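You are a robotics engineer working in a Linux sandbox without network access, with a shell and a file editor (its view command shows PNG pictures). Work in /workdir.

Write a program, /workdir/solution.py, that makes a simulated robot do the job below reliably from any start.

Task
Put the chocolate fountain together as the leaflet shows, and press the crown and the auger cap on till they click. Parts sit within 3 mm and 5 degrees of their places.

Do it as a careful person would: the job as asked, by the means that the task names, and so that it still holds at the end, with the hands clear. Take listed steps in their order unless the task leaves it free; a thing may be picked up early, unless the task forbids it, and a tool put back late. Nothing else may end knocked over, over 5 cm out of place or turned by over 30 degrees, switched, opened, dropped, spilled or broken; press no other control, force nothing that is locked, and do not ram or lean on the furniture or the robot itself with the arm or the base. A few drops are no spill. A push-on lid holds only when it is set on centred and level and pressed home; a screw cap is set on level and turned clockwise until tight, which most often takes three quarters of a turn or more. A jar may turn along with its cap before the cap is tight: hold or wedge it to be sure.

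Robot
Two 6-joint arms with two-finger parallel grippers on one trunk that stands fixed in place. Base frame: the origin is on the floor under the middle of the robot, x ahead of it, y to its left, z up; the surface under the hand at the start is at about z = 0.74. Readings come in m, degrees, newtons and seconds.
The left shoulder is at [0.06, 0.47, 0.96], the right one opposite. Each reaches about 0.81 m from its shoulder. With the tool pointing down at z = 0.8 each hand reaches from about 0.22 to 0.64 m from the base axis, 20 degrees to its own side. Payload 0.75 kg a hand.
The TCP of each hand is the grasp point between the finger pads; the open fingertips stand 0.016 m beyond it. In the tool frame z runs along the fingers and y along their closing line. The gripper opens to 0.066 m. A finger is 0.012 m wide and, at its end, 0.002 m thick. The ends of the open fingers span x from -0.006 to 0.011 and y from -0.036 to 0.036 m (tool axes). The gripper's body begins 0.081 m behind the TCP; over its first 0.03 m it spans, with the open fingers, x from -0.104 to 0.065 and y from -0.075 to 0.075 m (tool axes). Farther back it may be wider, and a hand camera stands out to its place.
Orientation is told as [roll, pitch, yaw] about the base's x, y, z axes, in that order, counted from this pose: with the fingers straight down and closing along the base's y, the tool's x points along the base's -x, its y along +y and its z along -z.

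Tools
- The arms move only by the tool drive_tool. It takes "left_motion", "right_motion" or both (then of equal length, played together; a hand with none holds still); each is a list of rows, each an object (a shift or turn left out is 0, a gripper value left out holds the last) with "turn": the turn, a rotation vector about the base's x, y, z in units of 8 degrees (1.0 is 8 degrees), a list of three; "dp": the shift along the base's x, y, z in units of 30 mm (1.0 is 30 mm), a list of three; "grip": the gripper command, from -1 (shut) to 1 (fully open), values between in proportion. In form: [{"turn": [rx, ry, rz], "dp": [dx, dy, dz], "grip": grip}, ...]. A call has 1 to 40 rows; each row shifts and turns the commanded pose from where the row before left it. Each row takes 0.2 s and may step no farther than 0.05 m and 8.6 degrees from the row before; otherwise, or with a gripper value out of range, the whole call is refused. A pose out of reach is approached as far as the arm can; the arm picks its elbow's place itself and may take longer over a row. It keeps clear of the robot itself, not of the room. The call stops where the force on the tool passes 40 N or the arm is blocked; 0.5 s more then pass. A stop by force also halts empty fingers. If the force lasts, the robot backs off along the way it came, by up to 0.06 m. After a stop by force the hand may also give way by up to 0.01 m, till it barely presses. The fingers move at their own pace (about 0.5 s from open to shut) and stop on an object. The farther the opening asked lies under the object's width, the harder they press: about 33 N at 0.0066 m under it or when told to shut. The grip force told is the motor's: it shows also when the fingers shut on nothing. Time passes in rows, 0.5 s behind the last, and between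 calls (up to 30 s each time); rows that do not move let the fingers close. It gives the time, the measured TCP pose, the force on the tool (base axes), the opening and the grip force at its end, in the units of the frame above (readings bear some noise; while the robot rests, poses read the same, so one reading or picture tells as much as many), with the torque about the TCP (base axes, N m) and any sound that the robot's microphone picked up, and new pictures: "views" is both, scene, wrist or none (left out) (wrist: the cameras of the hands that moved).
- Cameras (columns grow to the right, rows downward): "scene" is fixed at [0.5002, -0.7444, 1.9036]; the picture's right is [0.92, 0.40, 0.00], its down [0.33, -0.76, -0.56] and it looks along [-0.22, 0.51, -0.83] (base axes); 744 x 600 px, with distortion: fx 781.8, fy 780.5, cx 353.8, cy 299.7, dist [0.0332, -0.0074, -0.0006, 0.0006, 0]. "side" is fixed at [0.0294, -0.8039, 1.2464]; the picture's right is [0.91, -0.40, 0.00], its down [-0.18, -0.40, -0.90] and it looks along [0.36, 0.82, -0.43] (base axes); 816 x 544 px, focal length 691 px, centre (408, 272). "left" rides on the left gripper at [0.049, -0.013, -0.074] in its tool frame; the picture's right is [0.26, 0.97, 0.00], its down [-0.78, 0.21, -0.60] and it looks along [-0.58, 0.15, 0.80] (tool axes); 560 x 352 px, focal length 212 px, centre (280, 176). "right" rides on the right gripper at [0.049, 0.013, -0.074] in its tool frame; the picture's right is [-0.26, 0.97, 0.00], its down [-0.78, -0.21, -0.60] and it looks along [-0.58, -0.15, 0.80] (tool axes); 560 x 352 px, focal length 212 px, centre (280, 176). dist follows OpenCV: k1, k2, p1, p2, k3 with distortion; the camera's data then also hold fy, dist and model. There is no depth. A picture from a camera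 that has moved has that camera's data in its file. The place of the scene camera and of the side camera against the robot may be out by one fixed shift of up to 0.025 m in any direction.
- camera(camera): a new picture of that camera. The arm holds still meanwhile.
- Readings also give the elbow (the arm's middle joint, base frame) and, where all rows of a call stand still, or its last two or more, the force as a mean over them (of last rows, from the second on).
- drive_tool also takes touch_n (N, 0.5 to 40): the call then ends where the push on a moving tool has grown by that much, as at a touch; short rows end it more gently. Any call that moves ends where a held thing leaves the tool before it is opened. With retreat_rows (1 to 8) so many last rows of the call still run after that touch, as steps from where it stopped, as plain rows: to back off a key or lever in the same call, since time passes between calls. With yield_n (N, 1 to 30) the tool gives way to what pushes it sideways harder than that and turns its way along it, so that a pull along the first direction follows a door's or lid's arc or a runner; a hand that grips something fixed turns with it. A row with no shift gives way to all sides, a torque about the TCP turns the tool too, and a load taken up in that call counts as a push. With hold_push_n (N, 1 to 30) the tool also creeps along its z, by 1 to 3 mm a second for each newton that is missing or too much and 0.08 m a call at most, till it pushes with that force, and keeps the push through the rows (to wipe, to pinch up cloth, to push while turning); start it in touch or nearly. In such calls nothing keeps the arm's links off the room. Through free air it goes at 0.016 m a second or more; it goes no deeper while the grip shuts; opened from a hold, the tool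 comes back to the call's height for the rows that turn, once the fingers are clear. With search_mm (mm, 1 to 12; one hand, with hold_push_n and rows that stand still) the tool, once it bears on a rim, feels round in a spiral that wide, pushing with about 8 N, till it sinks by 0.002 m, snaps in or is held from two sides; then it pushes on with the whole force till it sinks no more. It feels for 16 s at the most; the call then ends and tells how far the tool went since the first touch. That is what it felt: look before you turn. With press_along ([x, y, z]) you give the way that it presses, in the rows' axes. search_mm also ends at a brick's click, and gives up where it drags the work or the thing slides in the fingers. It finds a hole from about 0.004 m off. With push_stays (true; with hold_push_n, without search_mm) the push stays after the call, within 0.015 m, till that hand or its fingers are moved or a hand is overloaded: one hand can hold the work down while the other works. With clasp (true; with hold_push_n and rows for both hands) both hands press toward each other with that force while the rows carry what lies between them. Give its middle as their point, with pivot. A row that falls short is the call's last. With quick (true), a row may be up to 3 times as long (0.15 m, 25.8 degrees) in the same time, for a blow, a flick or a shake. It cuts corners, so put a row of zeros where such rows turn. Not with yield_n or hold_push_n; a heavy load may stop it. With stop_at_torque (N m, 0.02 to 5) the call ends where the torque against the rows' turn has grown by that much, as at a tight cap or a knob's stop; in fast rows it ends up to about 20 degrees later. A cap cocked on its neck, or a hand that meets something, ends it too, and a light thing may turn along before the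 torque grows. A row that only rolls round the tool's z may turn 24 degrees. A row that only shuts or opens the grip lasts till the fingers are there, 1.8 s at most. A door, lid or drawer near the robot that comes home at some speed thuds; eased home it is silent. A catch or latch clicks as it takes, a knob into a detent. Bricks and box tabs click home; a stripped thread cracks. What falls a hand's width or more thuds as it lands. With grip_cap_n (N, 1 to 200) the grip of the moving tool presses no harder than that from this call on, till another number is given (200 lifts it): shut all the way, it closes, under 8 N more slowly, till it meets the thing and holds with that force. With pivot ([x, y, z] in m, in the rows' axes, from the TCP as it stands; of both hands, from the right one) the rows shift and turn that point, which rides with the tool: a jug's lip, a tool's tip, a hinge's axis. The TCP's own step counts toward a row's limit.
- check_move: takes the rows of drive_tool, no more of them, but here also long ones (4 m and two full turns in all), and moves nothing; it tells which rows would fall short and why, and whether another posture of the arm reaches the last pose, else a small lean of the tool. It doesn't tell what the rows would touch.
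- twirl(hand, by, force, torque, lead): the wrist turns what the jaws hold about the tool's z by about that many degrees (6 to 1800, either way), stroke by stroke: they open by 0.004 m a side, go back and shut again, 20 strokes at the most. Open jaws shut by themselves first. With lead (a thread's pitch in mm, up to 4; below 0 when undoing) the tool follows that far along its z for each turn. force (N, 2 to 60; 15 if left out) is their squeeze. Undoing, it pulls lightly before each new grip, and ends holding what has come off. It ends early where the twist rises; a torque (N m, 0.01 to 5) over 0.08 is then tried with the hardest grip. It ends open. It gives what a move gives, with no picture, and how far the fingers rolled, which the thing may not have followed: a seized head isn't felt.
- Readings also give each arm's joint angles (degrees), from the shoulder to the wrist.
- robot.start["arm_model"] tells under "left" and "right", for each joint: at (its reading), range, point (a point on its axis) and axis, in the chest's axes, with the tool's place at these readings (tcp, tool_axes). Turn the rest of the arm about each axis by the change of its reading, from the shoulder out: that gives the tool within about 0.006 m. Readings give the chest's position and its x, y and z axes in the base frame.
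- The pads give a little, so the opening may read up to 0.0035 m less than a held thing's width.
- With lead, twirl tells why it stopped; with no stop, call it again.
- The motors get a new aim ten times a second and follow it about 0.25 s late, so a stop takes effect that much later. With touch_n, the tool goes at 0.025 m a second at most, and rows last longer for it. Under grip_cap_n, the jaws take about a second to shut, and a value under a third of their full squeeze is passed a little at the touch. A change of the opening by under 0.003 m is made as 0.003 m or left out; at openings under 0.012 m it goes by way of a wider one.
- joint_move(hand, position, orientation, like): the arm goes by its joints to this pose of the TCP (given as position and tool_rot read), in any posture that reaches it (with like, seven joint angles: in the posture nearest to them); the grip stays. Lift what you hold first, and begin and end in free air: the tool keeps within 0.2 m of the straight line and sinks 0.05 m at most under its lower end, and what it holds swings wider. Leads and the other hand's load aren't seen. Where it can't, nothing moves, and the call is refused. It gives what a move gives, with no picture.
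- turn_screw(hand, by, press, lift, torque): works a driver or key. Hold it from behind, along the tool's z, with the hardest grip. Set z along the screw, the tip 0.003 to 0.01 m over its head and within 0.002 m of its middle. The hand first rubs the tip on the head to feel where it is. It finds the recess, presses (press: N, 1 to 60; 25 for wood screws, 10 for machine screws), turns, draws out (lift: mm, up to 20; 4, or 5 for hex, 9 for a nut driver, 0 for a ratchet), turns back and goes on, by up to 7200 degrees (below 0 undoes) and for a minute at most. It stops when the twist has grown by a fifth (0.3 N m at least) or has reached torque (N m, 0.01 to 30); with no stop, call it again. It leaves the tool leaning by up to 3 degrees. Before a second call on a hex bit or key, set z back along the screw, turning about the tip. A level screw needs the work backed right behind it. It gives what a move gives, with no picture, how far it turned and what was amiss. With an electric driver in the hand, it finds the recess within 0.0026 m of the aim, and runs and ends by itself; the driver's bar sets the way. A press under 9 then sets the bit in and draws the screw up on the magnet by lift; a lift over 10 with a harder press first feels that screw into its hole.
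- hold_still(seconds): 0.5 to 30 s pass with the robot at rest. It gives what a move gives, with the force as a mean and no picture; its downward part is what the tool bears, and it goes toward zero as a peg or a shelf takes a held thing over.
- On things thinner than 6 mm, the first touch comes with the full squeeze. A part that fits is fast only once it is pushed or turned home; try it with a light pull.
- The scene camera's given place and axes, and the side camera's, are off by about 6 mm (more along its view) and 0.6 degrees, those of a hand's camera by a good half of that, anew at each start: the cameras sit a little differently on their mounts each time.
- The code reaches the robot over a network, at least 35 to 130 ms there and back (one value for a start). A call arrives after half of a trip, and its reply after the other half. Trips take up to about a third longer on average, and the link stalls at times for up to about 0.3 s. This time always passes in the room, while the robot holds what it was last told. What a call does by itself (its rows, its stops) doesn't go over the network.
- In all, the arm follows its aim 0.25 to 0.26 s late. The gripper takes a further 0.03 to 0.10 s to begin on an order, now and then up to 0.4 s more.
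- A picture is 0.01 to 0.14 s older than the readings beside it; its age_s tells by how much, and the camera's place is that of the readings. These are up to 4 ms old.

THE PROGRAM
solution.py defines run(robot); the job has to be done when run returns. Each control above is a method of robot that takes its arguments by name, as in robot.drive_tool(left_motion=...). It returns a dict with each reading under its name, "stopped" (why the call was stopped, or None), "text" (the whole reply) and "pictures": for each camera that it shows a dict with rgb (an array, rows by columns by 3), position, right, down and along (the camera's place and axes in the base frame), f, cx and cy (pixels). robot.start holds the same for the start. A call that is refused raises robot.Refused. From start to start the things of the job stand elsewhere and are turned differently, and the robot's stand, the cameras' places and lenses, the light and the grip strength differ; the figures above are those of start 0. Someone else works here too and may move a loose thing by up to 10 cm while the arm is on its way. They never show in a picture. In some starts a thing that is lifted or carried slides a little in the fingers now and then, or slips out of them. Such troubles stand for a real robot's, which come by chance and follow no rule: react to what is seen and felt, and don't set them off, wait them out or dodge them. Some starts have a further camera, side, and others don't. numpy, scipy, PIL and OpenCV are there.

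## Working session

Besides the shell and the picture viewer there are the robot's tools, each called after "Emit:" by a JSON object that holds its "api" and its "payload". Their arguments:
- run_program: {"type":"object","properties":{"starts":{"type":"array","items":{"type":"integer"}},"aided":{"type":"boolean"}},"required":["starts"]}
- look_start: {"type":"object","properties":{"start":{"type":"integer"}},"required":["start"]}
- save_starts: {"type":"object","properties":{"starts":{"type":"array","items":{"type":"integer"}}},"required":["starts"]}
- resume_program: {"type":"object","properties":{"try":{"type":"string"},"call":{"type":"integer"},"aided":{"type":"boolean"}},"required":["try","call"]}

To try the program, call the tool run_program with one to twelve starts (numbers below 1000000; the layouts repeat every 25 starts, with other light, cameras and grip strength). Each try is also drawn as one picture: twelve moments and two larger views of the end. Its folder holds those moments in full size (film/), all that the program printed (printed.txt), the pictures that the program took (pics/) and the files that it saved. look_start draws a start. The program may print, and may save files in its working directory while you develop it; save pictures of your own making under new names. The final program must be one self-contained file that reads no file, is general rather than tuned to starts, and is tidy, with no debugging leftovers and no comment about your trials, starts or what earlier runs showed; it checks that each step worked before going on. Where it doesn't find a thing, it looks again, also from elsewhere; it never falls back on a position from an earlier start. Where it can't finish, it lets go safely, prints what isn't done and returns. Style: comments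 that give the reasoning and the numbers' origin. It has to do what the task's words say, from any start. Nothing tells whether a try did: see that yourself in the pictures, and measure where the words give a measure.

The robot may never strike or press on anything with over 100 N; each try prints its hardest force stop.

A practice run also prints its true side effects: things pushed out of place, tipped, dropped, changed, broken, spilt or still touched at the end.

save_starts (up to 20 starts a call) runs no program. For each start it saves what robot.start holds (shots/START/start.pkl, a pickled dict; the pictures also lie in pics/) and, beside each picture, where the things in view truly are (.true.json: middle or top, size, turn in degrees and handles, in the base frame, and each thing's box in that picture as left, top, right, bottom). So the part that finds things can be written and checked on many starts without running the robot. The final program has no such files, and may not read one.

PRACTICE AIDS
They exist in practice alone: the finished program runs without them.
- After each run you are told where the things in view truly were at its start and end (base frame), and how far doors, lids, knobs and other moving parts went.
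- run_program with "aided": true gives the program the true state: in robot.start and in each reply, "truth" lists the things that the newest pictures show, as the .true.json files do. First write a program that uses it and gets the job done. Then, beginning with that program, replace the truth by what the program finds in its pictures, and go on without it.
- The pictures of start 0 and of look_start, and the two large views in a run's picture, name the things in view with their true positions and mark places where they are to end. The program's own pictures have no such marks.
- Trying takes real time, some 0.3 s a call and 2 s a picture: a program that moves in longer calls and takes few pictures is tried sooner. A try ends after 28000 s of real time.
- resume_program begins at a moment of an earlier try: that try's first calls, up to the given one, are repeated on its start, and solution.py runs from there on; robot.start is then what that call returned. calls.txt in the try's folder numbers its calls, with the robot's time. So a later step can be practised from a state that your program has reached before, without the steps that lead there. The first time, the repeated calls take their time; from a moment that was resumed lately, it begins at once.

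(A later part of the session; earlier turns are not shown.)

Emit:
{"api": "run_program", "payload": {"starts": [217,223,224,205,211,221,200,201,202,203,204,206]}}

```text
start 217: the program ran to its end; ended at 731 s after 477 calls; force stops 0; side effects: none; picture: runs/031_start217/film.png
truly, at the start (base frame, m): fountain base middle [0.362, 0.064, 0.791], turned -101.0 degrees; auger bearing middle [0.299, -0.078, 0.744], turned -160.0 degrees; fountain auger middle [0.365, 0.234, 0.829], turned -79.0 degrees; fountain tower middle [0.416, 0.383, 0.824], turned 72.0 degrees; large tier middle [0.397, -0.161, 0.755], turned -87.0 degrees; tier spacer middle [0.258, 0.246, 0.746], turned 8.0 degrees; medium tier middle [0.276, -0.332, 0.755], turned -169.0 degrees; tier spacer middle [0.253, -0.203, 0.746], turned -55.0 degrees; small tier middle [0.283, 0.322, 0.755], turned 179.0 degrees; fountain crown middle [0.393, -0.327, 0.751], turned -87.0 degrees; auger cap middle [0.428, -0.067, 0.75], turned 167.0 degrees; leaflet middle [0.602, -0.181, 0.873], turned -88.0 degrees; leaflet middle [0.576, 0.265, 0.873], turned 90.0 degrees; carousel post middle [0.464, -0.451, 0.819], turned -90.0 degrees; carousel candle middle [0.516, -0.451, 0.778], turned -90.0 degrees
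truly, at the end (base frame, m): fountain base middle [0.362, 0.064, 0.791], turned -101.0 degrees; auger bearing middle [0.362, 0.064, 0.822], turned 177.0 degrees; fountain auger middle [0.362, 0.063, 0.915], turned -93.0 degrees; fountain tower middle [0.363, 0.064, 0.89], turned -1.0 degrees; large tier middle [0.363, 0.065, 0.861], turned -77.0 degrees; tier spacer middle [0.363, 0.064, 0.882], turned 47.0 degrees; medium tier middle [0.363, 0.064, 0.903], turned 139.0 degrees; tier spacer middle [0.363, 0.063, 0.924], turned -92.0 degrees; small tier middle [0.362, 0.064, 0.945], turned -141.0 degrees; fountain crown middle [0.363, 0.064, 0.975], turned -47.0 degrees; auger cap middle [0.362, 0.063, 1.002], turned -163.0 degrees; carousel post middle [0.464, -0.451, 0.819], turned -90.0 degrees; carousel spindle middle [0.464, -0.52, 0.832], turned -90.0 degrees; carousel post middle [0.464, -0.589, 0.819], turned -90.0 degrees; carousel candle middle [0.516, -0.451, 0.778], turned -90.0 degrees; carousel candle middle [0.516, -0.497, 0.778], turned -90.0 degrees

start 223: the program ran to its end; ended at 761 s after 521 calls; force stops 0; side effects: none; picture: runs/031_start223/film.png
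truly, at the start (base frame, m): fountain base middle [0.415, 0.029, 0.791], turned -87.0 degrees; auger bearing middle [0.54, 0.242, 0.744], turned 41.0 degrees; fountain auger middle [0.437, 0.161, 0.829], turned -121.0 degrees; fountain tower middle [0.498, 0.411, 0.824], turned -179.0 degrees; large tier middle [0.509, -0.16, 0.755], turned -93.0 degrees; tier spacer middle [0.512, 0.314, 0.746], turned -45.0 degrees; medium tier middle [0.357, -0.25, 0.755], turned -87.0 degrees; tier spacer middle [0.322, 0.172, 0.746], turned -2.0 degrees; small tier middle [0.381, 0.309, 0.755], turned 140.0 degrees; fountain crown middle [0.535, -0.28, 0.751], turned -82.0 degrees; auger cap middle [0.316, -0.151, 0.75], turned 97.0 degrees; carousel post middle [0.564, -0.451, 0.819], turned -90.0 degrees; leaflet middle [0.703, -0.185, 0.873], turned -85.0 degrees; leaflet middle [0.676, 0.265, 0.873], turned 90.0 degrees; carousel spindle middle [0.564, -0.52, 0.832], turned -90.0 degrees; carousel candle middle [0.616, -0.451, 0.778], turned -90.0 degrees
truly, at the end (base frame, m): fountain base middle [0.415, 0.029, 0.791], turned -87.0 degrees; fountain auger middle [0.415, 0.029, 0.915], turned -120.0 degrees; fountain tower middle [0.415, 0.029, 0.89], turned 137.0 degrees; large tier middle [0.415, 0.03, 0.861], turned -76.0 degrees; tier spacer middle [0.416, 0.028, 0.924], turned -48.0 degrees; medium tier middle [0.415, 0.028, 0.903], turned -70.0 degrees; tier spacer middle [0.415, 0.029, 0.882], turned -6.0 degrees; small tier middle [0.415, 0.028, 0.945], turned 115.0 degrees; fountain crown middle [0.415, 0.029, 0.975], turned -20.0 degrees; auger cap middle [0.415, 0.029, 1.002], turned 101.0 degrees; carousel post middle [0.564, -0.451, 0.819], turned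 -90.0 degrees; carousel spindle middle [0.564, -0.52, 0.832], turned -90.0 degrees; carousel candle middle [0.616, -0.451, 0.778], turned -90.0 degrees; leaflet middle [0.386, -0.77, 0.873], turned 90.0 degrees

start 224: the program ran to its end; ended at 841 s after 563 calls; force stops 1, the hardest at 40 N; side effects: none; picture: runs/031_start224/film.png
truly, at the start (base frame, m): fountain base middle [0.385, -0.05, 0.791], turned -90.0 degrees; auger bearing middle [0.315, 0.091, 0.744], turned 144.0 degrees; fountain auger middle [0.442, 0.097, 0.829], turned -74.0 degrees; fountain tower middle [0.244, 0.248, 0.824], turned 35.0 degrees; large tier middle [0.415, -0.241, 0.755], turned -94.0 degrees; tier spacer middle [0.362, 0.241, 0.746], turned -90.0 degrees; medium tier middle [0.278, -0.392, 0.755], turned 88.0 degrees; tier spacer middle [0.308, -0.231, 0.746], turned 106.0 degrees; small tier middle [0.348, 0.328, 0.755], turned 34.0 degrees; fountain crown middle [0.404, -0.437, 0.751], turned -90.0 degrees; auger cap middle [0.277, 0.038, 0.75], turned -145.0 degrees; leaflet middle [0.591, -0.266, 0.873], turned -89.0 degrees; leaflet middle [0.576, 0.165, 0.873], turned 90.0 degrees; carousel post middle [0.464, -0.551, 0.819], turned -90.0 degrees; carousel candle middle [0.516, -0.551, 0.778], turned -90.0 degrees
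truly, at the end (base frame, m): fountain base middle [0.385, -0.05, 0.791], turned -90.0 degrees; auger bearing middle [0.384, -0.05, 0.822], turned 109.0 degrees; fountain auger middle [0.385, -0.05, 0.915], turned -116.0 degrees; fountain tower middle [0.386, -0.05, 0.89], turned 9.0 degrees; large tier middle [0.386, -0.05, 0.861], turned -74.0 degrees; tier spacer middle [0.386, -0.049, 0.924], turned -156.0 degrees; medium tier middle [0.386, -0.049, 0.903], turned 178.0 degrees; tier spacer middle [0.386, -0.05, 0.882], turned 116.0 degrees; small tier middle [0.385, -0.05, 0.945], turned 1.0 degrees; fountain crown middle [0.386, -0.05, 0.975], turned -46.0 degrees; auger cap middle [0.385, -0.05, 1.002], turned -108.0 degrees; carousel post middle [0.464, -0.551, 0.819], turned -90.0 degrees; carousel spindle middle [0.464, -0.62, 0.832], turned -90.0 degrees; carousel candle middle [0.516, -0.551, 0.778], turned -90.0 degrees; carousel post middle [0.464, -0.689, 0.819], turned -90.0 degrees; carousel candle middle [0.516, -0.597, 0.778], turned -90.0 degrees
Step 3: the right arm was stopped (stopped in row 12 (right hand): the force on the tool passed its limit at 40 N (the readings are from after the stop); the commanded pose is now the measured one).
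Step 3: the right arm was stopped (out of reach).

start 205: the program ran to its end; ended at 1167 s after 734 calls; force stops 0; side effects: none; picture: runs/031_start205/film.png
truly, at the start (base frame, m): fountain base middle [0.379, -0.145, 0.791], turned -91.0 degrees; auger bearing middle [0.413, 0.025, 0.744], turned -139.0 degrees; fountain auger middle [0.323, -0.026, 0.829], turned -96.0 degrees; fountain tower middle [0.425, 0.179, 0.824], turned -175.0 degrees; large tier middle [0.386, -0.339, 0.755], turned -96.0 degrees; tier spacer middle [0.312, 0.239, 0.746], turned -29.0 degrees; medium tier middle [0.28, -0.516, 0.755], turned -7.0 degrees; tier spacer middle [0.242, -0.406, 0.746], turned -168.0 degrees; small tier middle [0.307, 0.127, 0.755], turned 154.0 degrees; fountain crown middle [0.433, -0.497, 0.751], turned -8.0 degrees; auger cap middle [0.234, -0.018, 0.75], turned 173.0 degrees; leaflet middle [0.588, -0.376, 0.873], turned -89.0 degrees; leaflet middle [0.576, 0.065, 0.873], turned 90.0 degrees; carousel post middle [0.464, -0.651, 0.819], turned -90.0 degrees; carousel candle middle [0.516, -0.651, 0.778], turned -90.0 degrees; carousel spindle middle [0.464, -0.72, 0.832], turned -90.0 degrees
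truly, at the end (base frame, m): fountain base middle [0.379, -0.145, 0.791], turned -91.0 degrees; fountain auger middle [0.379, -0.145, 0.915], turned -126.0 degrees; fountain tower middle [0.38, -0.145, 0.89], turned 161.0 degrees; large tier middle [0.38, -0.144, 0.861], turned -65.0 degrees; tier spacer middle [0.38, -0.145, 0.882], turned -22.0 degrees; medium tier middle [0.38, -0.146, 0.903], turned 141.0 degrees; tier spacer middle [0.38, -0.146, 0.924], turned -4.0 degrees; small tier middle [0.38, -0.145, 0.945], turned 125.0 degrees; fountain crown middle [0.38, -0.145, 0.975], turned 46.0 degrees; auger cap middle [0.379, -0.145, 1.002], turned 91.0 degrees; leaflet middle [0.588, -0.376, 0.873], turned -89.0 degrees; carousel post middle [0.464, -0.651, 0.819], turned -90.0 degrees; carousel spindle middle [0.464, -0.72, 0.832], turned -90.0 degrees; carousel candle middle [0.516, -0.651, 0.778], turned -90.0 degrees
Step 1: the fingers didn't close well on the bearing.
Step 4: the right arm was stopped (stopped in row 4 (right hand): the held thing left the tool; the commanded pose is now the measured one).
Step 8: the right arm was stopped (stopped in row 4 (right hand): the held thing left the tool; the commanded pose is now the measured one).
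Step 8: the left arm was stopped (out of reach).

start 211: the program ran to its end; ended at 761 s after 510 calls; force stops 0; side effects: none; picture: runs/031_start211/film.png
truly, at the start (base frame, m): fountain base middle [0.485, 0.05, 0.791], turned -90.0 degrees; auger bearing middle [0.327, 0.2, 0.744], turned 16.0 degrees; fountain auger middle [0.495, 0.202, 0.829], turned -116.0 degrees; fountain tower middle [0.44, 0.274, 0.824], turned -114.0 degrees; large tier middle [0.497, -0.174, 0.755], turned -87.0 degrees; tier spacer middle [0.328, -0.014, 0.746], turned 12.0 degrees; medium tier middle [0.389, -0.363, 0.755], turned -117.0 degrees; tier spacer middle [0.394, -0.123, 0.746], turned 145.0 degrees; small tier middle [0.374, 0.364, 0.755], turned 101.0 degrees; fountain crown middle [0.516, -0.349, 0.751], turned -118.0 degrees; auger cap middle [0.365, 0.124, 0.75], turned -159.0 degrees; leaflet middle [0.697, -0.191, 0.873], turned -95.0 degrees; leaflet middle [0.676, 0.265, 0.873], turned 90.0 degrees; carousel post middle [0.564, -0.451, 0.819], turned -90.0 degrees
truly, at the end (base frame, m): fountain base middle [0.485, 0.05, 0.791], turned -90.0 degrees; auger bearing middle [0.485, 0.049, 0.822], turned 22.0 degrees; fountain auger middle [0.485, 0.05, 0.915], turned 172.0 degrees; fountain tower middle [0.486, 0.05, 0.89], turned -133.0 degrees; large tier middle [0.486, 0.05, 0.861], turned -70.0 degrees; tier spacer middle [0.486, 0.05, 0.882], turned 23.0 degrees; medium tier middle [0.486, 0.05, 0.903], turned -85.0 degrees; tier spacer middle [0.486, 0.05, 0.924], turned 149.0 degrees; small tier middle [0.487, 0.049, 0.945], turned 65.0 degrees; fountain crown middle [0.486, 0.05, 0.975], turned -82.0 degrees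; auger cap middle [0.485, 0.05, 1.002], turned -149.0 degrees; carousel post middle [0.564, -0.451, 0.819], turned -90.0 degrees; carousel spindle middle [0.564, -0.52, 0.832], turned -90.0 degrees; carousel post middle [0.564, -0.589, 0.819], turned -90.0 degrees; carousel candle middle [0.616, -0.451, 0.778], turned -90.0 degrees

start 221: the program ran to its end; ended at 848 s after 562 calls; force stops 0; side effects: none; picture: runs/031_start221/film.png
truly, at the start (base frame, m): fountain base middle [0.517, 0.024, 0.791], turned -86.0 degrees; auger bearing middle [0.366, 0.023, 0.744], turned -10.0 degrees; fountain auger middle [0.536, 0.151, 0.829], turned -124.0 degrees; fountain tower middle [0.566, 0.3, 0.824], turned 102.0 degrees; large tier middle [0.545, -0.163, 0.755], turned -90.0 degrees; tier spacer middle [0.409, 0.177, 0.746], turned 154.0 degrees; medium tier middle [0.412, -0.311, 0.755], turned 89.0 degrees; tier spacer middle [0.391, -0.185, 0.746], turned 131.0 degrees; small tier middle [0.486, 0.331, 0.755], turned -83.0 degrees; fountain crown middle [0.533, -0.313, 0.751], turned -34.0 degrees; auger cap middle [0.366, 0.066, 0.75], turned -11.0 degrees; leaflet middle [0.744, -0.222, 0.873], turned -91.0 degrees
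truly, at the end (base frame, m): fountain base middle [0.518, 0.024, 0.791], turned -86.0 degrees; auger bearing middle [0.518, 0.024, 0.822], turned 20.0 degrees; fountain auger middle [0.517, 0.024, 0.915], turned -142.0 degrees; fountain tower middle [0.518, 0.024, 0.89], turned 63.0 degrees; large tier middle [0.519, 0.024, 0.861], turned -76.0 degrees; tier spacer middle [0.519, 0.023, 0.882], turned 150.0 degrees; medium tier middle [0.517, 0.024, 0.903], turned 117.0 degrees; tier spacer middle [0.518, 0.024, 0.924], turned 136.0 degrees; small tier middle [0.518, 0.023, 0.945], turned -114.0 degrees; fountain crown middle [0.518, 0.024, 0.975], turned 2.0 degrees; auger cap middle [0.517, 0.024, 1.002], turned -3.0 degrees; carousel post middle [0.614, -0.501, 0.819], turned -90.0 degrees

start 200: the program ran to its end; ended at 705 s after 437 calls; force stops 0; side effects: none; picture: runs/031_start200/film.png
truly, at the start (base frame, m): fountain base middle [0.361, 0.009, 0.791], turned -85.0 degrees; auger bearing middle [0.425, 0.183, 0.744], turned -55.0 degrees; fountain auger middle [0.359, 0.187, 0.829], turned -58.0 degrees; fountain tower middle [0.26, 0.336, 0.824], turned -78.0 degrees; large tier middle [0.405, -0.159, 0.755], turned -95.0 degrees; tier spacer middle [0.275, 0.191, 0.746], turned -179.0 degrees; medium tier middle [0.299, -0.335, 0.755], turned 154.0 degrees; tier spacer middle [0.301, -0.122, 0.746], turned -16.0 degrees; small tier middle [0.367, 0.342, 0.755], turned -112.0 degrees; fountain crown middle [0.426, -0.359, 0.751], turned 56.0 degrees; auger cap middle [0.405, -0.273, 0.75], turned -161.0 degrees; leaflet middle [0.576, 0.215, 0.873], turned 90.0 degrees; leaflet middle [0.584, -0.21, 0.873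], turned -90.0 degrees
truly, at the end (base frame, m): fountain base middle [0.361, 0.009, 0.791], turned -85.0 degrees; fountain auger middle [0.361, 0.01, 0.915], turned -88.0 degrees; fountain tower middle [0.361, 0.009, 0.89], turned -24.0 degrees; large tier middle [0.362, 0.009, 0.861], turned -81.0 degrees; tier spacer middle [0.362, 0.009, 0.924], turned -137.0 degrees; medium tier middle [0.361, 0.009, 0.903], turned -178.0 degrees; tier spacer middle [0.361, 0.009, 0.882], turned -13.0 degrees; small tier middle [0.362, 0.009, 0.945], turned -146.0 degrees; fountain crown middle [0.361, 0.009, 0.975], turned 141.0 degrees; auger cap middle [0.361, 0.01, 1.002], turned -147.0 degrees; carousel post middle [0.464, -0.501, 0.819], turned -90.0 degrees; carousel spindle middle [0.464, -0.57, 0.832], turned -90.0 degrees; carousel candle middle [0.516, -0.501, 0.778], turned -90.0 degrees; carousel post middle [0.464, -0.639, 0.819], turned -90.0 degrees; carousel candle middle [0.516, -0.547, 0.778], turned -90.0 degrees; parts block middle [0.49, -0.57, 0.75], turned 90.0 degrees

start 201: the program ran to its end; ended at 697 s after 494 calls; force stops 0; side effects: none; picture: runs/031_start201/film.png
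truly, at the start (base frame, m): fountain base middle [0.459, -0.06, 0.791], turned -92.0 degrees; auger bearing middle [0.338, -0.167, 0.744], turned 102.0 degrees; fountain auger middle [0.5, 0.133, 0.829], turned -60.0 degrees; fountain tower middle [0.38, 0.084, 0.824], turned 166.0 degrees; large tier middle [0.495, -0.235, 0.755], turned -90.0 degrees; tier spacer middle [0.426, 0.183, 0.746], turned 27.0 degrees; medium tier middle [0.367, -0.309, 0.755], turned 68.0 degrees; tier spacer middle [0.338, -0.433, 0.746], turned -22.0 degrees; small tier middle [0.346, 0.279, 0.755], turned -115.0 degrees; fountain crown middle [0.506, -0.394, 0.751], turned -172.0 degrees; auger cap middle [0.329, 0.118, 0.75], turned -90.0 degrees; leaflet middle [0.676, 0.165, 0.873], turned 90.0 degrees; leaflet middle [0.669, -0.285, 0.873], turned -90.0 degrees
truly, at the end (base frame, m): fountain base middle [0.459, -0.06, 0.791], turned -92.0 degrees; auger bearing middle [0.46, -0.06, 0.822], turned 102.0 degrees; fountain auger middle [0.459, -0.06, 0.915], turned -71.0 degrees; fountain tower middle [0.46, -0.06, 0.89], turned 148.0 degrees; large tier middle [0.459, -0.059, 0.861], turned -77.0 degrees; tier spacer middle [0.459, -0.059, 0.882], turned -21.0 degrees; medium tier middle [0.46, -0.06, 0.903], turned 82.0 degrees; tier spacer middle [0.459, -0.06, 0.924], turned 12.0 degrees; small tier middle [0.46, -0.06, 0.945], turned -135.0 degrees; fountain crown middle [0.46, -0.06, 0.975], turned -136.0 degrees; auger cap middle [0.459, -0.06, 1.002], turned -113.0 degrees; carousel post middle [0.564, -0.551, 0.819], turned -90.0 degrees; carousel spindle middle [0.564, -0.62, 0.832], turned -90.0 degrees

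start 202: the program ran to its end; ended at 803 s after 525 calls; force stops 0; side effects: none; picture: runs/031_start202/film.png
truly, at the start (base frame, m): fountain base middle [0.385, 0.0, 0.791], turned -90.0 degrees; auger bearing middle [0.43, 0.258, 0.744], turned 86.0 degrees; fountain auger middle [0.388, 0.139, 0.829], turned -92.0 degrees; fountain tower middle [0.357, 0.376, 0.824], turned 171.0 degrees; large tier middle [0.409, -0.182, 0.755], turned -87.0 degrees; tier spacer middle [0.259, -0.042, 0.746], turned -67.0 degrees; medium tier middle [0.264, -0.263, 0.755], turned -112.0 degrees; tier spacer middle [0.253, -0.14, 0.746], turned -48.0 degrees; small tier middle [0.303, 0.203, 0.755], turned 14.0 degrees; fountain crown middle [0.432, -0.315, 0.751], turned 41.0 degrees; auger cap middle [0.331, -0.413, 0.75], turned 176.0 degrees; leaflet middle [0.595, -0.22, 0.873], turned -90.0 degrees; carousel post middle [0.464, -0.501, 0.819], turned -90.0 degrees; carousel candle middle [0.516, -0.501, 0.778], turned -90.0 degrees; leaflet middle [0.576, 0.215, 0.873], turned 90.0 degrees; carousel spindle middle [0.464, -0.57, 0.832], turned -90.0 degrees
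truly, at the end (base frame, m): fountain base middle [0.385, 0.0, 0.791], turned -90.0 degrees; fountain auger middle [0.386, 0.0, 0.915], turned -103.0 degrees; fountain tower middle [0.385, 0.0, 0.89], turned 134.0 degrees; large tier middle [0.385, 0.0, 0.861], turned -64.0 degrees; tier spacer middle [0.386, 0.001, 0.924], turned -106.0 degrees; medium tier middle [0.386, -0.001, 0.903], turned -148.0 degrees; tier spacer middle [0.385, 0.0, 0.882], turned -96.0 degrees; small tier middle [0.386, 0.0, 0.945], turned 10.0 degrees; fountain crown middle [0.385, 0.0, 0.975], turned 76.0 degrees; auger cap middle [0.386, 0.0, 1.002], turned -141.0 degrees; carousel post middle [0.464, -0.501, 0.819], turned -90.0 degrees; carousel spindle middle [0.464, -0.57, 0.832], turned -90.0 degrees; carousel candle middle [0.516, -0.501, 0.778], turned -90.0 degrees; carousel post middle [0.464, -0.639, 0.819], turned -90.0 degrees; carousel candle middle [0.516, -0.547, 0.778], turned -90.0 degrees; parts block middle [0.49, -0.57, 0.75], turned 90.0 degrees
Step 4: the right arm was stopped (stopped (right hand): the held thing left the tool; the commanded pose is now the measured one).

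start 203: the program ran to its end; ended at 860 s after 537 calls; force stops 0; side effects: none; picture: runs/031_start203/film.png
truly, at the start (base frame, m): fountain base middle [0.435, 0.0, 0.791], turned -90.0 degrees; auger bearing middle [0.478, 0.26, 0.744], turned -87.0 degrees; fountain auger middle [0.493, 0.135, 0.829], turned -78.0 degrees; fountain tower middle [0.305, 0.316, 0.824], turned 138.0 degrees; large tier middle [0.451, -0.173, 0.755], turned -82.0 degrees; tier spacer middle [0.456, 0.342, 0.746], turned 97.0 degrees; medium tier middle [0.313, -0.224, 0.755], turned -69.0 degrees; tier spacer middle [0.31, -0.122, 0.746], turned 108.0 degrees; small tier middle [0.372, 0.153, 0.755], turned -1.0 degrees; fountain crown middle [0.454, -0.346, 0.751], turned -66.0 degrees; auger cap middle [0.285, 0.055, 0.75], turned -86.0 degrees; leaflet middle [0.638, -0.238, 0.873], turned -89.0 degrees; carousel post middle [0.514, -0.501, 0.819], turned -90.0 degrees; carousel candle middle [0.566, -0.501, 0.778], turned -90.0 degrees
truly, at the end (base frame, m): fountain base middle [0.435, 0.0, 0.791], turned -90.0 degrees; auger bearing middle [0.435, -0.001, 0.822], turned -79.0 degrees; fountain auger middle [0.435, -0.001, 0.915], turned -108.0 degrees; fountain tower middle [0.435, -0.001, 0.89], turned 73.0 degrees; large tier middle [0.435, -0.001, 0.861], turned -64.0 degrees; tier spacer middle [0.436, -0.001, 0.882], turned 60.0 degrees; medium tier middle [0.435, 0.0, 0.903], turned -61.0 degrees; tier spacer middle [0.435, -0.001, 0.924], turned 105.0 degrees; small tier middle [0.436, -0.001, 0.945], turned -10.0 degrees; fountain crown middle [0.435, -0.001, 0.975], turned -32.0 degrees; auger cap middle [0.435, -0.001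, 1.002], turned -106.0 degrees; carousel post middle [0.514, -0.501, 0.819], turned -90.0 degrees; carousel spindle middle [0.514, -0.57, 0.832], turned -90.0 degrees; carousel post middle [0.514, -0.639, 0.819], turned -90.0 degrees; carousel candle middle [0.566, -0.501, 0.778], turned -90.0 degrees; carousel candle middle [0.566, -0.547, 0.778], turned -90.0 degrees
Step 1: the fingers didn't close well on the bearing.

start 204: the program ran to its end; ended at 1230 s after 691 calls; force stops 0; side effects: none; picture: runs/031_start204/film.png
truly, at the start (base frame, m): fountain base middle [0.444, 0.043, 0.791], turned -88.0 degrees; auger bearing middle [0.544, 0.274, 0.744], turned -146.0 degrees; fountain auger middle [0.47, 0.159, 0.829], turned -74.0 degrees; fountain tower middle [0.462, 0.356, 0.824], turned 4.0 degrees; large tier middle [0.453, -0.115, 0.755], turned -88.0 degrees; tier spacer middle [0.345, 0.222, 0.746], turned 69.0 degrees; medium tier middle [0.386, -0.254, 0.755], turned -56.0 degrees; tier spacer middle [0.543, -0.345, 0.746], turned -120.0 degrees; small tier middle [0.458, 0.266, 0.755], turned 105.0 degrees; fountain crown middle [0.515, -0.238, 0.751], turned 89.0 degrees; auger cap middle [0.319, -0.142, 0.75], turned -177.0 degrees; leaflet middle [0.676, 0.265, 0.873], turned 90.0 degrees; leaflet middle [0.696, -0.171, 0.873], turned -87.0 degrees
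truly, at the end (base frame, m): fountain base middle [0.444, 0.043, 0.791], turned -88.0 degrees; auger bearing middle [0.445, 0.043, 0.822], turned 155.0 degrees; fountain auger middle [0.445, 0.043, 0.915], turned -99.0 degrees; fountain tower middle [0.445, 0.158, 0.761], turned -85.0 degrees; large tier middle [0.453, -0.115, 0.755], turned -88.0 degrees; tier spacer middle [0.345, 0.222, 0.746], turned 69.0 degrees; medium tier middle [0.386, -0.254, 0.755], turned -56.0 degrees; tier spacer middle [0.543, -0.345, 0.746], turned -120.0 degrees; small tier middle [0.458, 0.266, 0.755], turned 105.0 degrees; fountain crown middle [0.515, -0.238, 0.751], turned 89.0 degrees; auger cap middle [0.319, -0.142, 0.75], turned -177.0 degrees; carousel post middle [0.564, -0.451, 0.819], turned -90.0 degrees; carousel spindle middle [0.564, -0.52, 0.832], turned -90.0 degrees; carousel post middle [0.564, -0.589, 0.819], turned -90.0 degrees
Step 3: the left arm was stopped (stopped in row 1 (left hand): the held thing left the tool; the commanded pose is now the measured one).
Step 3: the tower is not where it was.
Step 3: the tower is not to be seen.
Step 3: the tower is not to be seen.
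Step 3: the tower is not where it was.
Step 3: the tower is not to be seen.
Step 3: the tower is not where it was.
Step 3: the tower is not where it was.
Not done: tower, large tier, spacer, medium tier, spacer, small tier, crown, cap.

start 206: the program ran to its end; ended at 640 s after 434 calls; force stops 0; side effects: none; picture: runs/031_start206/film.png
truly, at the start (base frame, m): fountain base middle [0.383, -0.043, 0.791], turned -90.0 degrees; auger bearing middle [0.22, -0.059, 0.744], turned -132.0 degrees; fountain auger middle [0.404, 0.125, 0.829], turned -128.0 degrees; fountain tower middle [0.414, 0.268, 0.824], turned 62.0 degrees; large tier middle [0.427, -0.198, 0.755], turned -88.0 degrees; tier spacer middle [0.342, 0.145, 0.746], turned -100.0 degrees; medium tier middle [0.286, -0.241, 0.755], turned -73.0 degrees; tier spacer middle [0.306, -0.464, 0.746], turned 64.0 degrees; small tier middle [0.327, 0.3, 0.755], turned -6.0 degrees; fountain crown middle [0.441, -0.433, 0.751], turned -131.0 degrees; auger cap middle [0.275, -0.071, 0.75], turned 9.0 degrees; leaflet middle [0.576, 0.165, 0.873], turned 90.0 degrees
truly, at the end (base frame, m): fountain base middle [0.383, -0.043, 0.791], turned -90.0 degrees; auger bearing middle [0.384, -0.043, 0.822], turned 108.0 degrees; fountain auger middle [0.383, -0.044, 0.915], turned -154.0 degrees; fountain tower middle [0.383, -0.043, 0.89], turned 34.0 degrees; large tier middle [0.383, -0.043, 0.861], turned -71.0 degrees; tier spacer middle [0.384, -0.043, 0.882], turned -109.0 degrees; medium tier middle [0.383, -0.043, 0.903], turned -110.0 degrees; tier spacer middle [0.384, -0.043, 0.924], turned 116.0 degrees; small tier middle [0.383, -0.044, 0.945], turned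 -31.0 degrees; fountain crown middle [0.383, -0.043, 0.975], turned -84.0 degrees; auger cap middle [0.383, -0.044, 1.002], turned 3.0 degrees; carousel post middle [0.464, -0.551, 0.819], turned -90.0 degrees; carousel spindle middle [0.464, -0.62, 0.832], turned -90.0 degrees; carousel candle middle [0.516, -0.551, 0.778], turned -90.0 degrees; carousel post middle [0.464, -0.689, 0.819], turned -90.0 degrees; carousel candle middle [0.516, -0.597, 0.778], turned -90.0 degrees
```

```bash
cd /workdir; cp solution.py safe_031.py; cp -r src src_bak_031; ls runs/031_start204 runs/031_start204/film; ls runs/031_start204/pics | wc -l; sed -n 1,400p runs/031_start224/calls.txt | sed -n 100,150p | tr '\n' ';' | cut -c1-2500
```

```text
runs/031_start204:
calls.txt
film
film.png
pics
printed.txt
solution.py

runs/031_start204/film:
00_0s.png
01_35s.png
02_71s.png
03_141s.png
04_209s.png
05_266s.png
06_392s.png
07_490s.png
08_702s.png
09_977s.png
10_1084s.png
11_1230s.png
530
100 170.0 s drive_tool;101 170.9 s joint_move;102 171.7 s joint_move;103 171.9 s camera;104 172.9 s joint_move;105 173.8 s joint_move;106 174.7 s joint_move;107 175.5 s joint_move;108 176.3 s joint_move;109 177.2 s joint_move;110 178.0 s joint_move;111 178.9 s joint_move;112 179.8 s joint_move;113 180.6 s joint_move;114 181.5 s joint_move;115 182.3 s joint_move;116 183.2 s joint_move;117 184.0 s joint_move;118 184.9 s joint_move;119 185.8 s joint_move;120 186.6 s joint_move;121 187.5 s joint_move;122 188.3 s joint_move;123 189.2 s joint_move;124 190.1 s joint_move;125 190.9 s joint_move;126 191.8 s joint_move;127 192.6 s joint_move;128 193.5 s joint_move;129 194.3 s joint_move;130 195.1 s joint_move;131 196.0 s joint_move;132 197.5 s drive_tool;133 198.3 s joint_move;134 199.1 s joint_move;135 200.0 s joint_move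;136 201.2 s drive_tool;137 201.3 s camera;138 204.3 s drive_tool;139 205.1 s drive_tool;140 206.0 s joint_move;141 208.8 s drive_tool;142 209.6 s drive_tool;143 210.4 s joint_move;144 211.3 s drive_tool;145 212.8 s joint_move;146 214.3 s joint_move;147 220.2 s drive_tool;148 220.4 s camera;149 222.3 s drive_tool;150 223.1 s joint_move;
```

View /workdir/runs/031_start204/film.png

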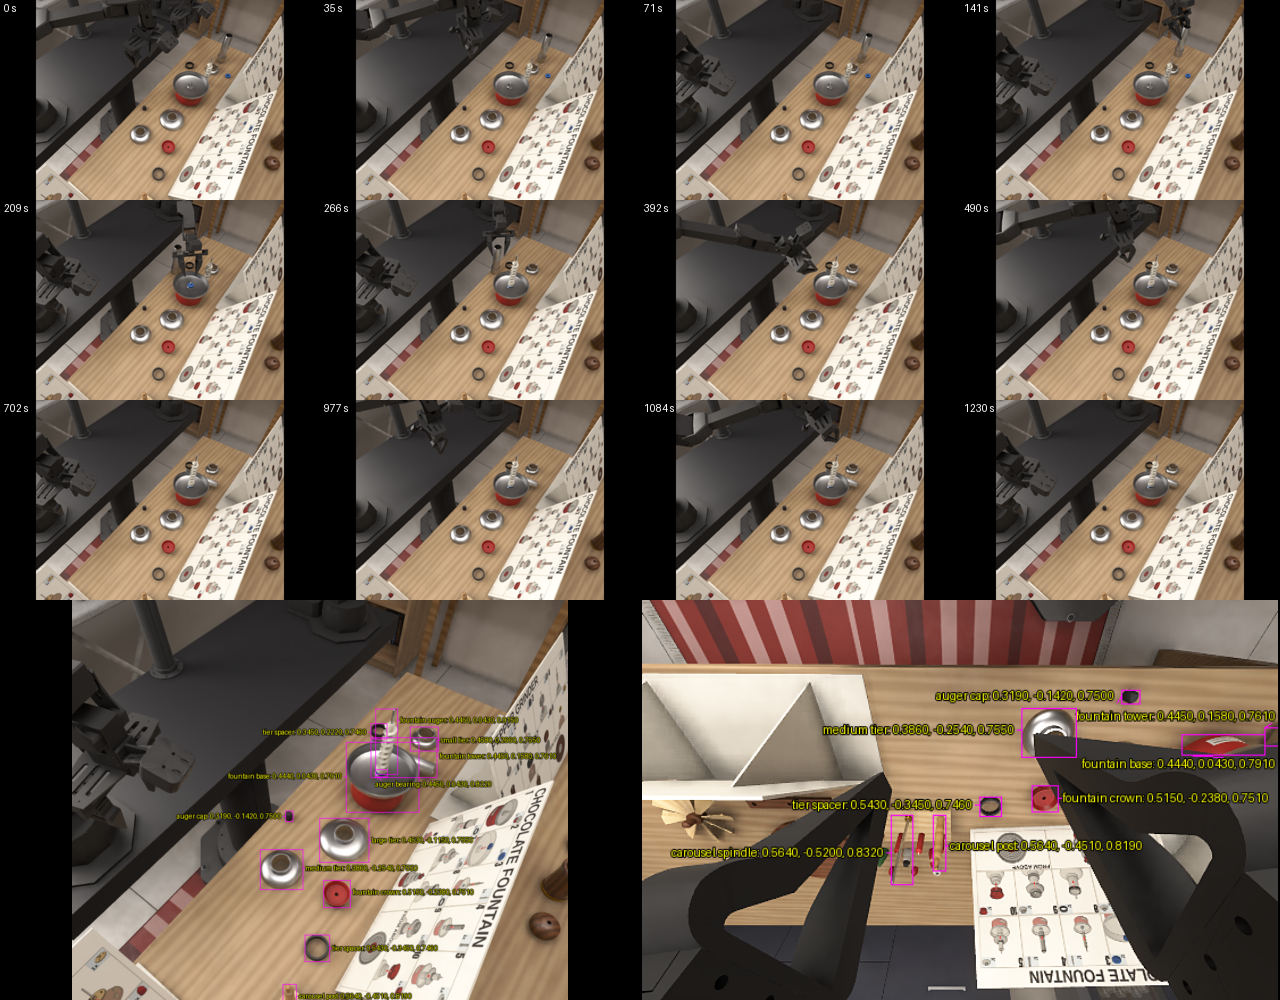

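```bash
cd /workdir && md5sum solution.py safe_031.py && wc -l src/* && ls dev runs | head -100 && cat dev/build.sh dev/final.sh
```

```text
21c9605c583abc12ffefad822a6c46e8  solution.py
21c9605c583abc12ffefad822a6c46e8  safe_031.py
    61 src/a_head.py
   388 src/b_fit.py
    50 src/c_model.py
   364 src/d_arm.py
   257 src/e_see.py
   166 src/f_room.py
   164 src/g_plan.py
   497 src/h_job.py
  1947 total
dev:
aims.py
ba.py
build.sh
det1.py
e1.py
e10.py
e2.py
e3.py
e4.py
e5.py
e6.py
e7.py
e8.py
e9.py
ed.py
err1.pkl
err1.py
err2.py
explib.py
final.sh
fing0.py
fing1.py
fing2.py
fing3.py
fing4.py
fog.py
fog2.py
geo.py
geo2.py
geo3.py
geo4.py
hov.py
hov2.py
hov3.py
hov4.py
jumps.py
mont.py
mounts.py
n.sh
pic.py
plan1.py
plan2.py
plan3.py
play.py
rec.py
slide.py
slide2.py
slips.py
src_old
stat.py
surv.py
surv2.py
surv3.py
surv4.py
surv5.py
sz.py
sz2.py
t1.py
t2.py
t3.py
t4.py
t5.py
t6.py
t7.py
t8.py
t9.py
tr.py
vis.py
z1.py
zoom.py

runs:
003_start1
004_start0
005_start2
006_start3
006_start4
007_start3
008_start0
008_start1
008_start2
009_start10
009_start11
009_start15
009_start17
009_start19
009_start21
009_start22
009_start23
009_start3
009_start5
009_start6
009_start9
010_start1
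011_start1
012_start1
012_start16
012_start22
013_start16
#!/bin/sh
# build.sh [experiment [run call]]: development build with a recorder
cd /workdir; cat src/[a-y]_*.py ${1:+dev/$1.py} dev/rec.py > solution.py
[ -n "$2" ] && echo "RESUME = ('$2', $3)" >> solution.py
python -m py_compile solution.py
#!/bin/sh
cd /workdir; cat src/[a-y]_*.py | python -c "import sys; sys.stdout.write(sys.stdin.read().rstrip()+'\n')" > solution.py; python -m py_compile solution.py; awk 'length>120' solution.py; wc -l solution.py; md5sum solution.py
```

```bash
cd /workdir && cat src/a_head.py src/c_model.py
```

```text
"""Put a chocolate fountain together with two soft, loosely calibrated arms.

The bores have a millimetre of play or less, while the hands are several
millimetres and degrees from where they are read.  So everything is measured
with the hands' cameras: the parts' outlines are fitted to the pictures, and
the same fits keep the joints' offsets up to date.

1. Both hands look over the table for the base and the loose parts.
2. For each step of the leaflet the roomiest grasp is planned; a part that is
   in the way is moved first.  The part is looked at again just before the
   fingers close, and once more in the hand.
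3. One hand threads the part onto its guide and lowers it to its seat while
   the other one watches from the side.  Both check that it sits there.
4. The crown and the cap are pressed until the microphone hears them click.

A step that fails raises Trouble.  The hands are then cleared, the table is
looked over again, and the step begins anew.

Lengths are in metres and angles in radians unless a comment says otherwise.
"""

from collections import namedtuple
from contextlib import suppress
from itertools import product

import cv2
import numpy as np
from scipy.linalg import block_diag
from scipy.spatial import ConvexHull, cKDTree
from scipy.spatial.transform import Rotation

MM = 1e-3
DEG = np.pi / 180
UP = np.array([0.0, 0.0, 1.0])


def unit(v):
    return v / np.linalg.norm(v, axis=-1, keepdims=True)


def rot(vector):
    """Rotation matrix of a rotation vector."""
    return cv2.Rodrigues(np.asarray(vector, float))[0]


def rotvec(matrix):
    return Rotation.from_matrix(matrix).as_rotvec()


def rot_x(a):
    return rot([a, 0, 0])


def rot_y(a):
    return rot([0, a, 0])


def rot_z(a):
    return rot([0, 0, a])


# ---------------------------------------------------------------------------
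# The hands and the parts (mm, measured from close pictures)
# ---------------------------------------------------------------------------

SIDE = {"left": -1, "right": 1}

# The finger on the tool's +y side, shut.  Its three straight outlines (the tip
# and the two flanks) tell where the hand's camera sits against the fingers.
FINGER_LINES = np.array([[[9.58, 0, 15.66], [0.54, -0.16, 15.41]],
                         [[-1.1, -0.1, 15.64], [-25.38, 6.61, -51.6]],
                         [[8.15, 2.18, 16.69], [17.81, 22.43, -30.63]]])
FINGER_BLADE = [[9.6, 0, 15.7], [-1.1, 0, 15.7], [8.6, 2.3, 16.3], [-1, 2.3, 16], [-28, 7.4, -59],
                [17.8, 22.5, -30.6], [18, 4.6, -30.6], [-21, 30, -55], [20, 7.4, -59], [20, 35, -59]]
FINGER_KNUCKLE = [[x, y, z] for y in (6, 36)
                  for x, z in ((18, -35), (27, -45), (28, -54), (21, -60), (21, -85), (-20, -85), (-20, -58))]
FINGER_BLOCKS = {s: (Block(np.multiply(FINGER_BLADE, [1, s, 1]), FINGER_LINES * [1, s, 1]),
                     Block(np.multiply(FINGER_KNUCKLE, [1, s, 1]))) for s in (-1, 1)}


def fingers(tool, opening):
    """The two blades and the two knuckles of a hand at this opening."""
    return [Frame(t=[0, s * opening / 2, 0], parent=tool, shape=FINGER_BLOCKS[s][i]) for i in (0, 1) for s in (-1, 1)]


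def tier(bore, *dome):
    """A steel dome with a collar, from its bore and the dome's outline from the rim up."""
    return Turned([(bore, 0, 0), (dome[0], 0), *[(*corner, 0) for corner in dome[1:]],
                   (22.9, 16.1), (22.9, 30), (bore, 30), (bore, 0, 0)])


# Black parts look about 0.2 mm smaller all round than they are.
SHAPES = {
    "base": Turned([(0, 8), (63.2, 8), (61.5, 58, 0), (57, 69.3, 0), (71.6, 69.3), (77.4, 83.4, 0), (81, 90),
                    (75.9, 90), (70, 72.2), (68, 66.1, 0), (14.5, 66.1), (14.5, 76), (12.5, 78), (3.9, 78),
                    (3.9, 101, 0), (2.9, 102, 0), (0, 102)]),
    "bearing": Turned([(4.6, 0), (13.45, 0), (13.45, 8), (4.6, 8), (4.6, 0)]),
    "auger": Screw([(0, 0), (13.5, 0), (13.5, 18.5), (6.35, 18.5, 0), (6.35, 142.5), (2.9, 142.5, 0), (2.9, 178, 0),
                    (0, 178)], radius=13.25, low=18.15, high=134, pitch=16.94),
    "tower": Turned([(15, 0, 0), (21.9, 0), (21.9, 39.5), (18.1, 39.5), (18.1, 165.5, 0), (15.9, 168, 0), (15, 168),
                     (15, 0, 0)]),
    "large tier": tier(18.4, 56, (54.4, 5.6), (47.4, 11.3), (35.3, 15.2)),
    "medium tier": tier(18.5, 46, (44.5, 6.4), (39.7, 11.5), (31.7, 15.6)),
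    "small tier": tier(18.6, 36, (35.2, 6.2), (32.2, 11.8), (28, 15.6)),
    "spacer": Turned([(18.6, 0.6), (23, 0.6), (23, 12), (18.6, 12), (18.6, 0.6)]),
    "crown": Turned([(0, 0), (22.55, 0), (22.55, 13.2, 0), (26.95, 22), (25.4, 22, 0), (21.15, 14.1), (3.75, 14.1),
                     (3.75, 11, 0)]),
    "cap": Turned([(0, 0.2), (8.8, 0.2), (8.8, 15.2, 0), (5.85, 19.8), (0, 19.8)]),
}
```

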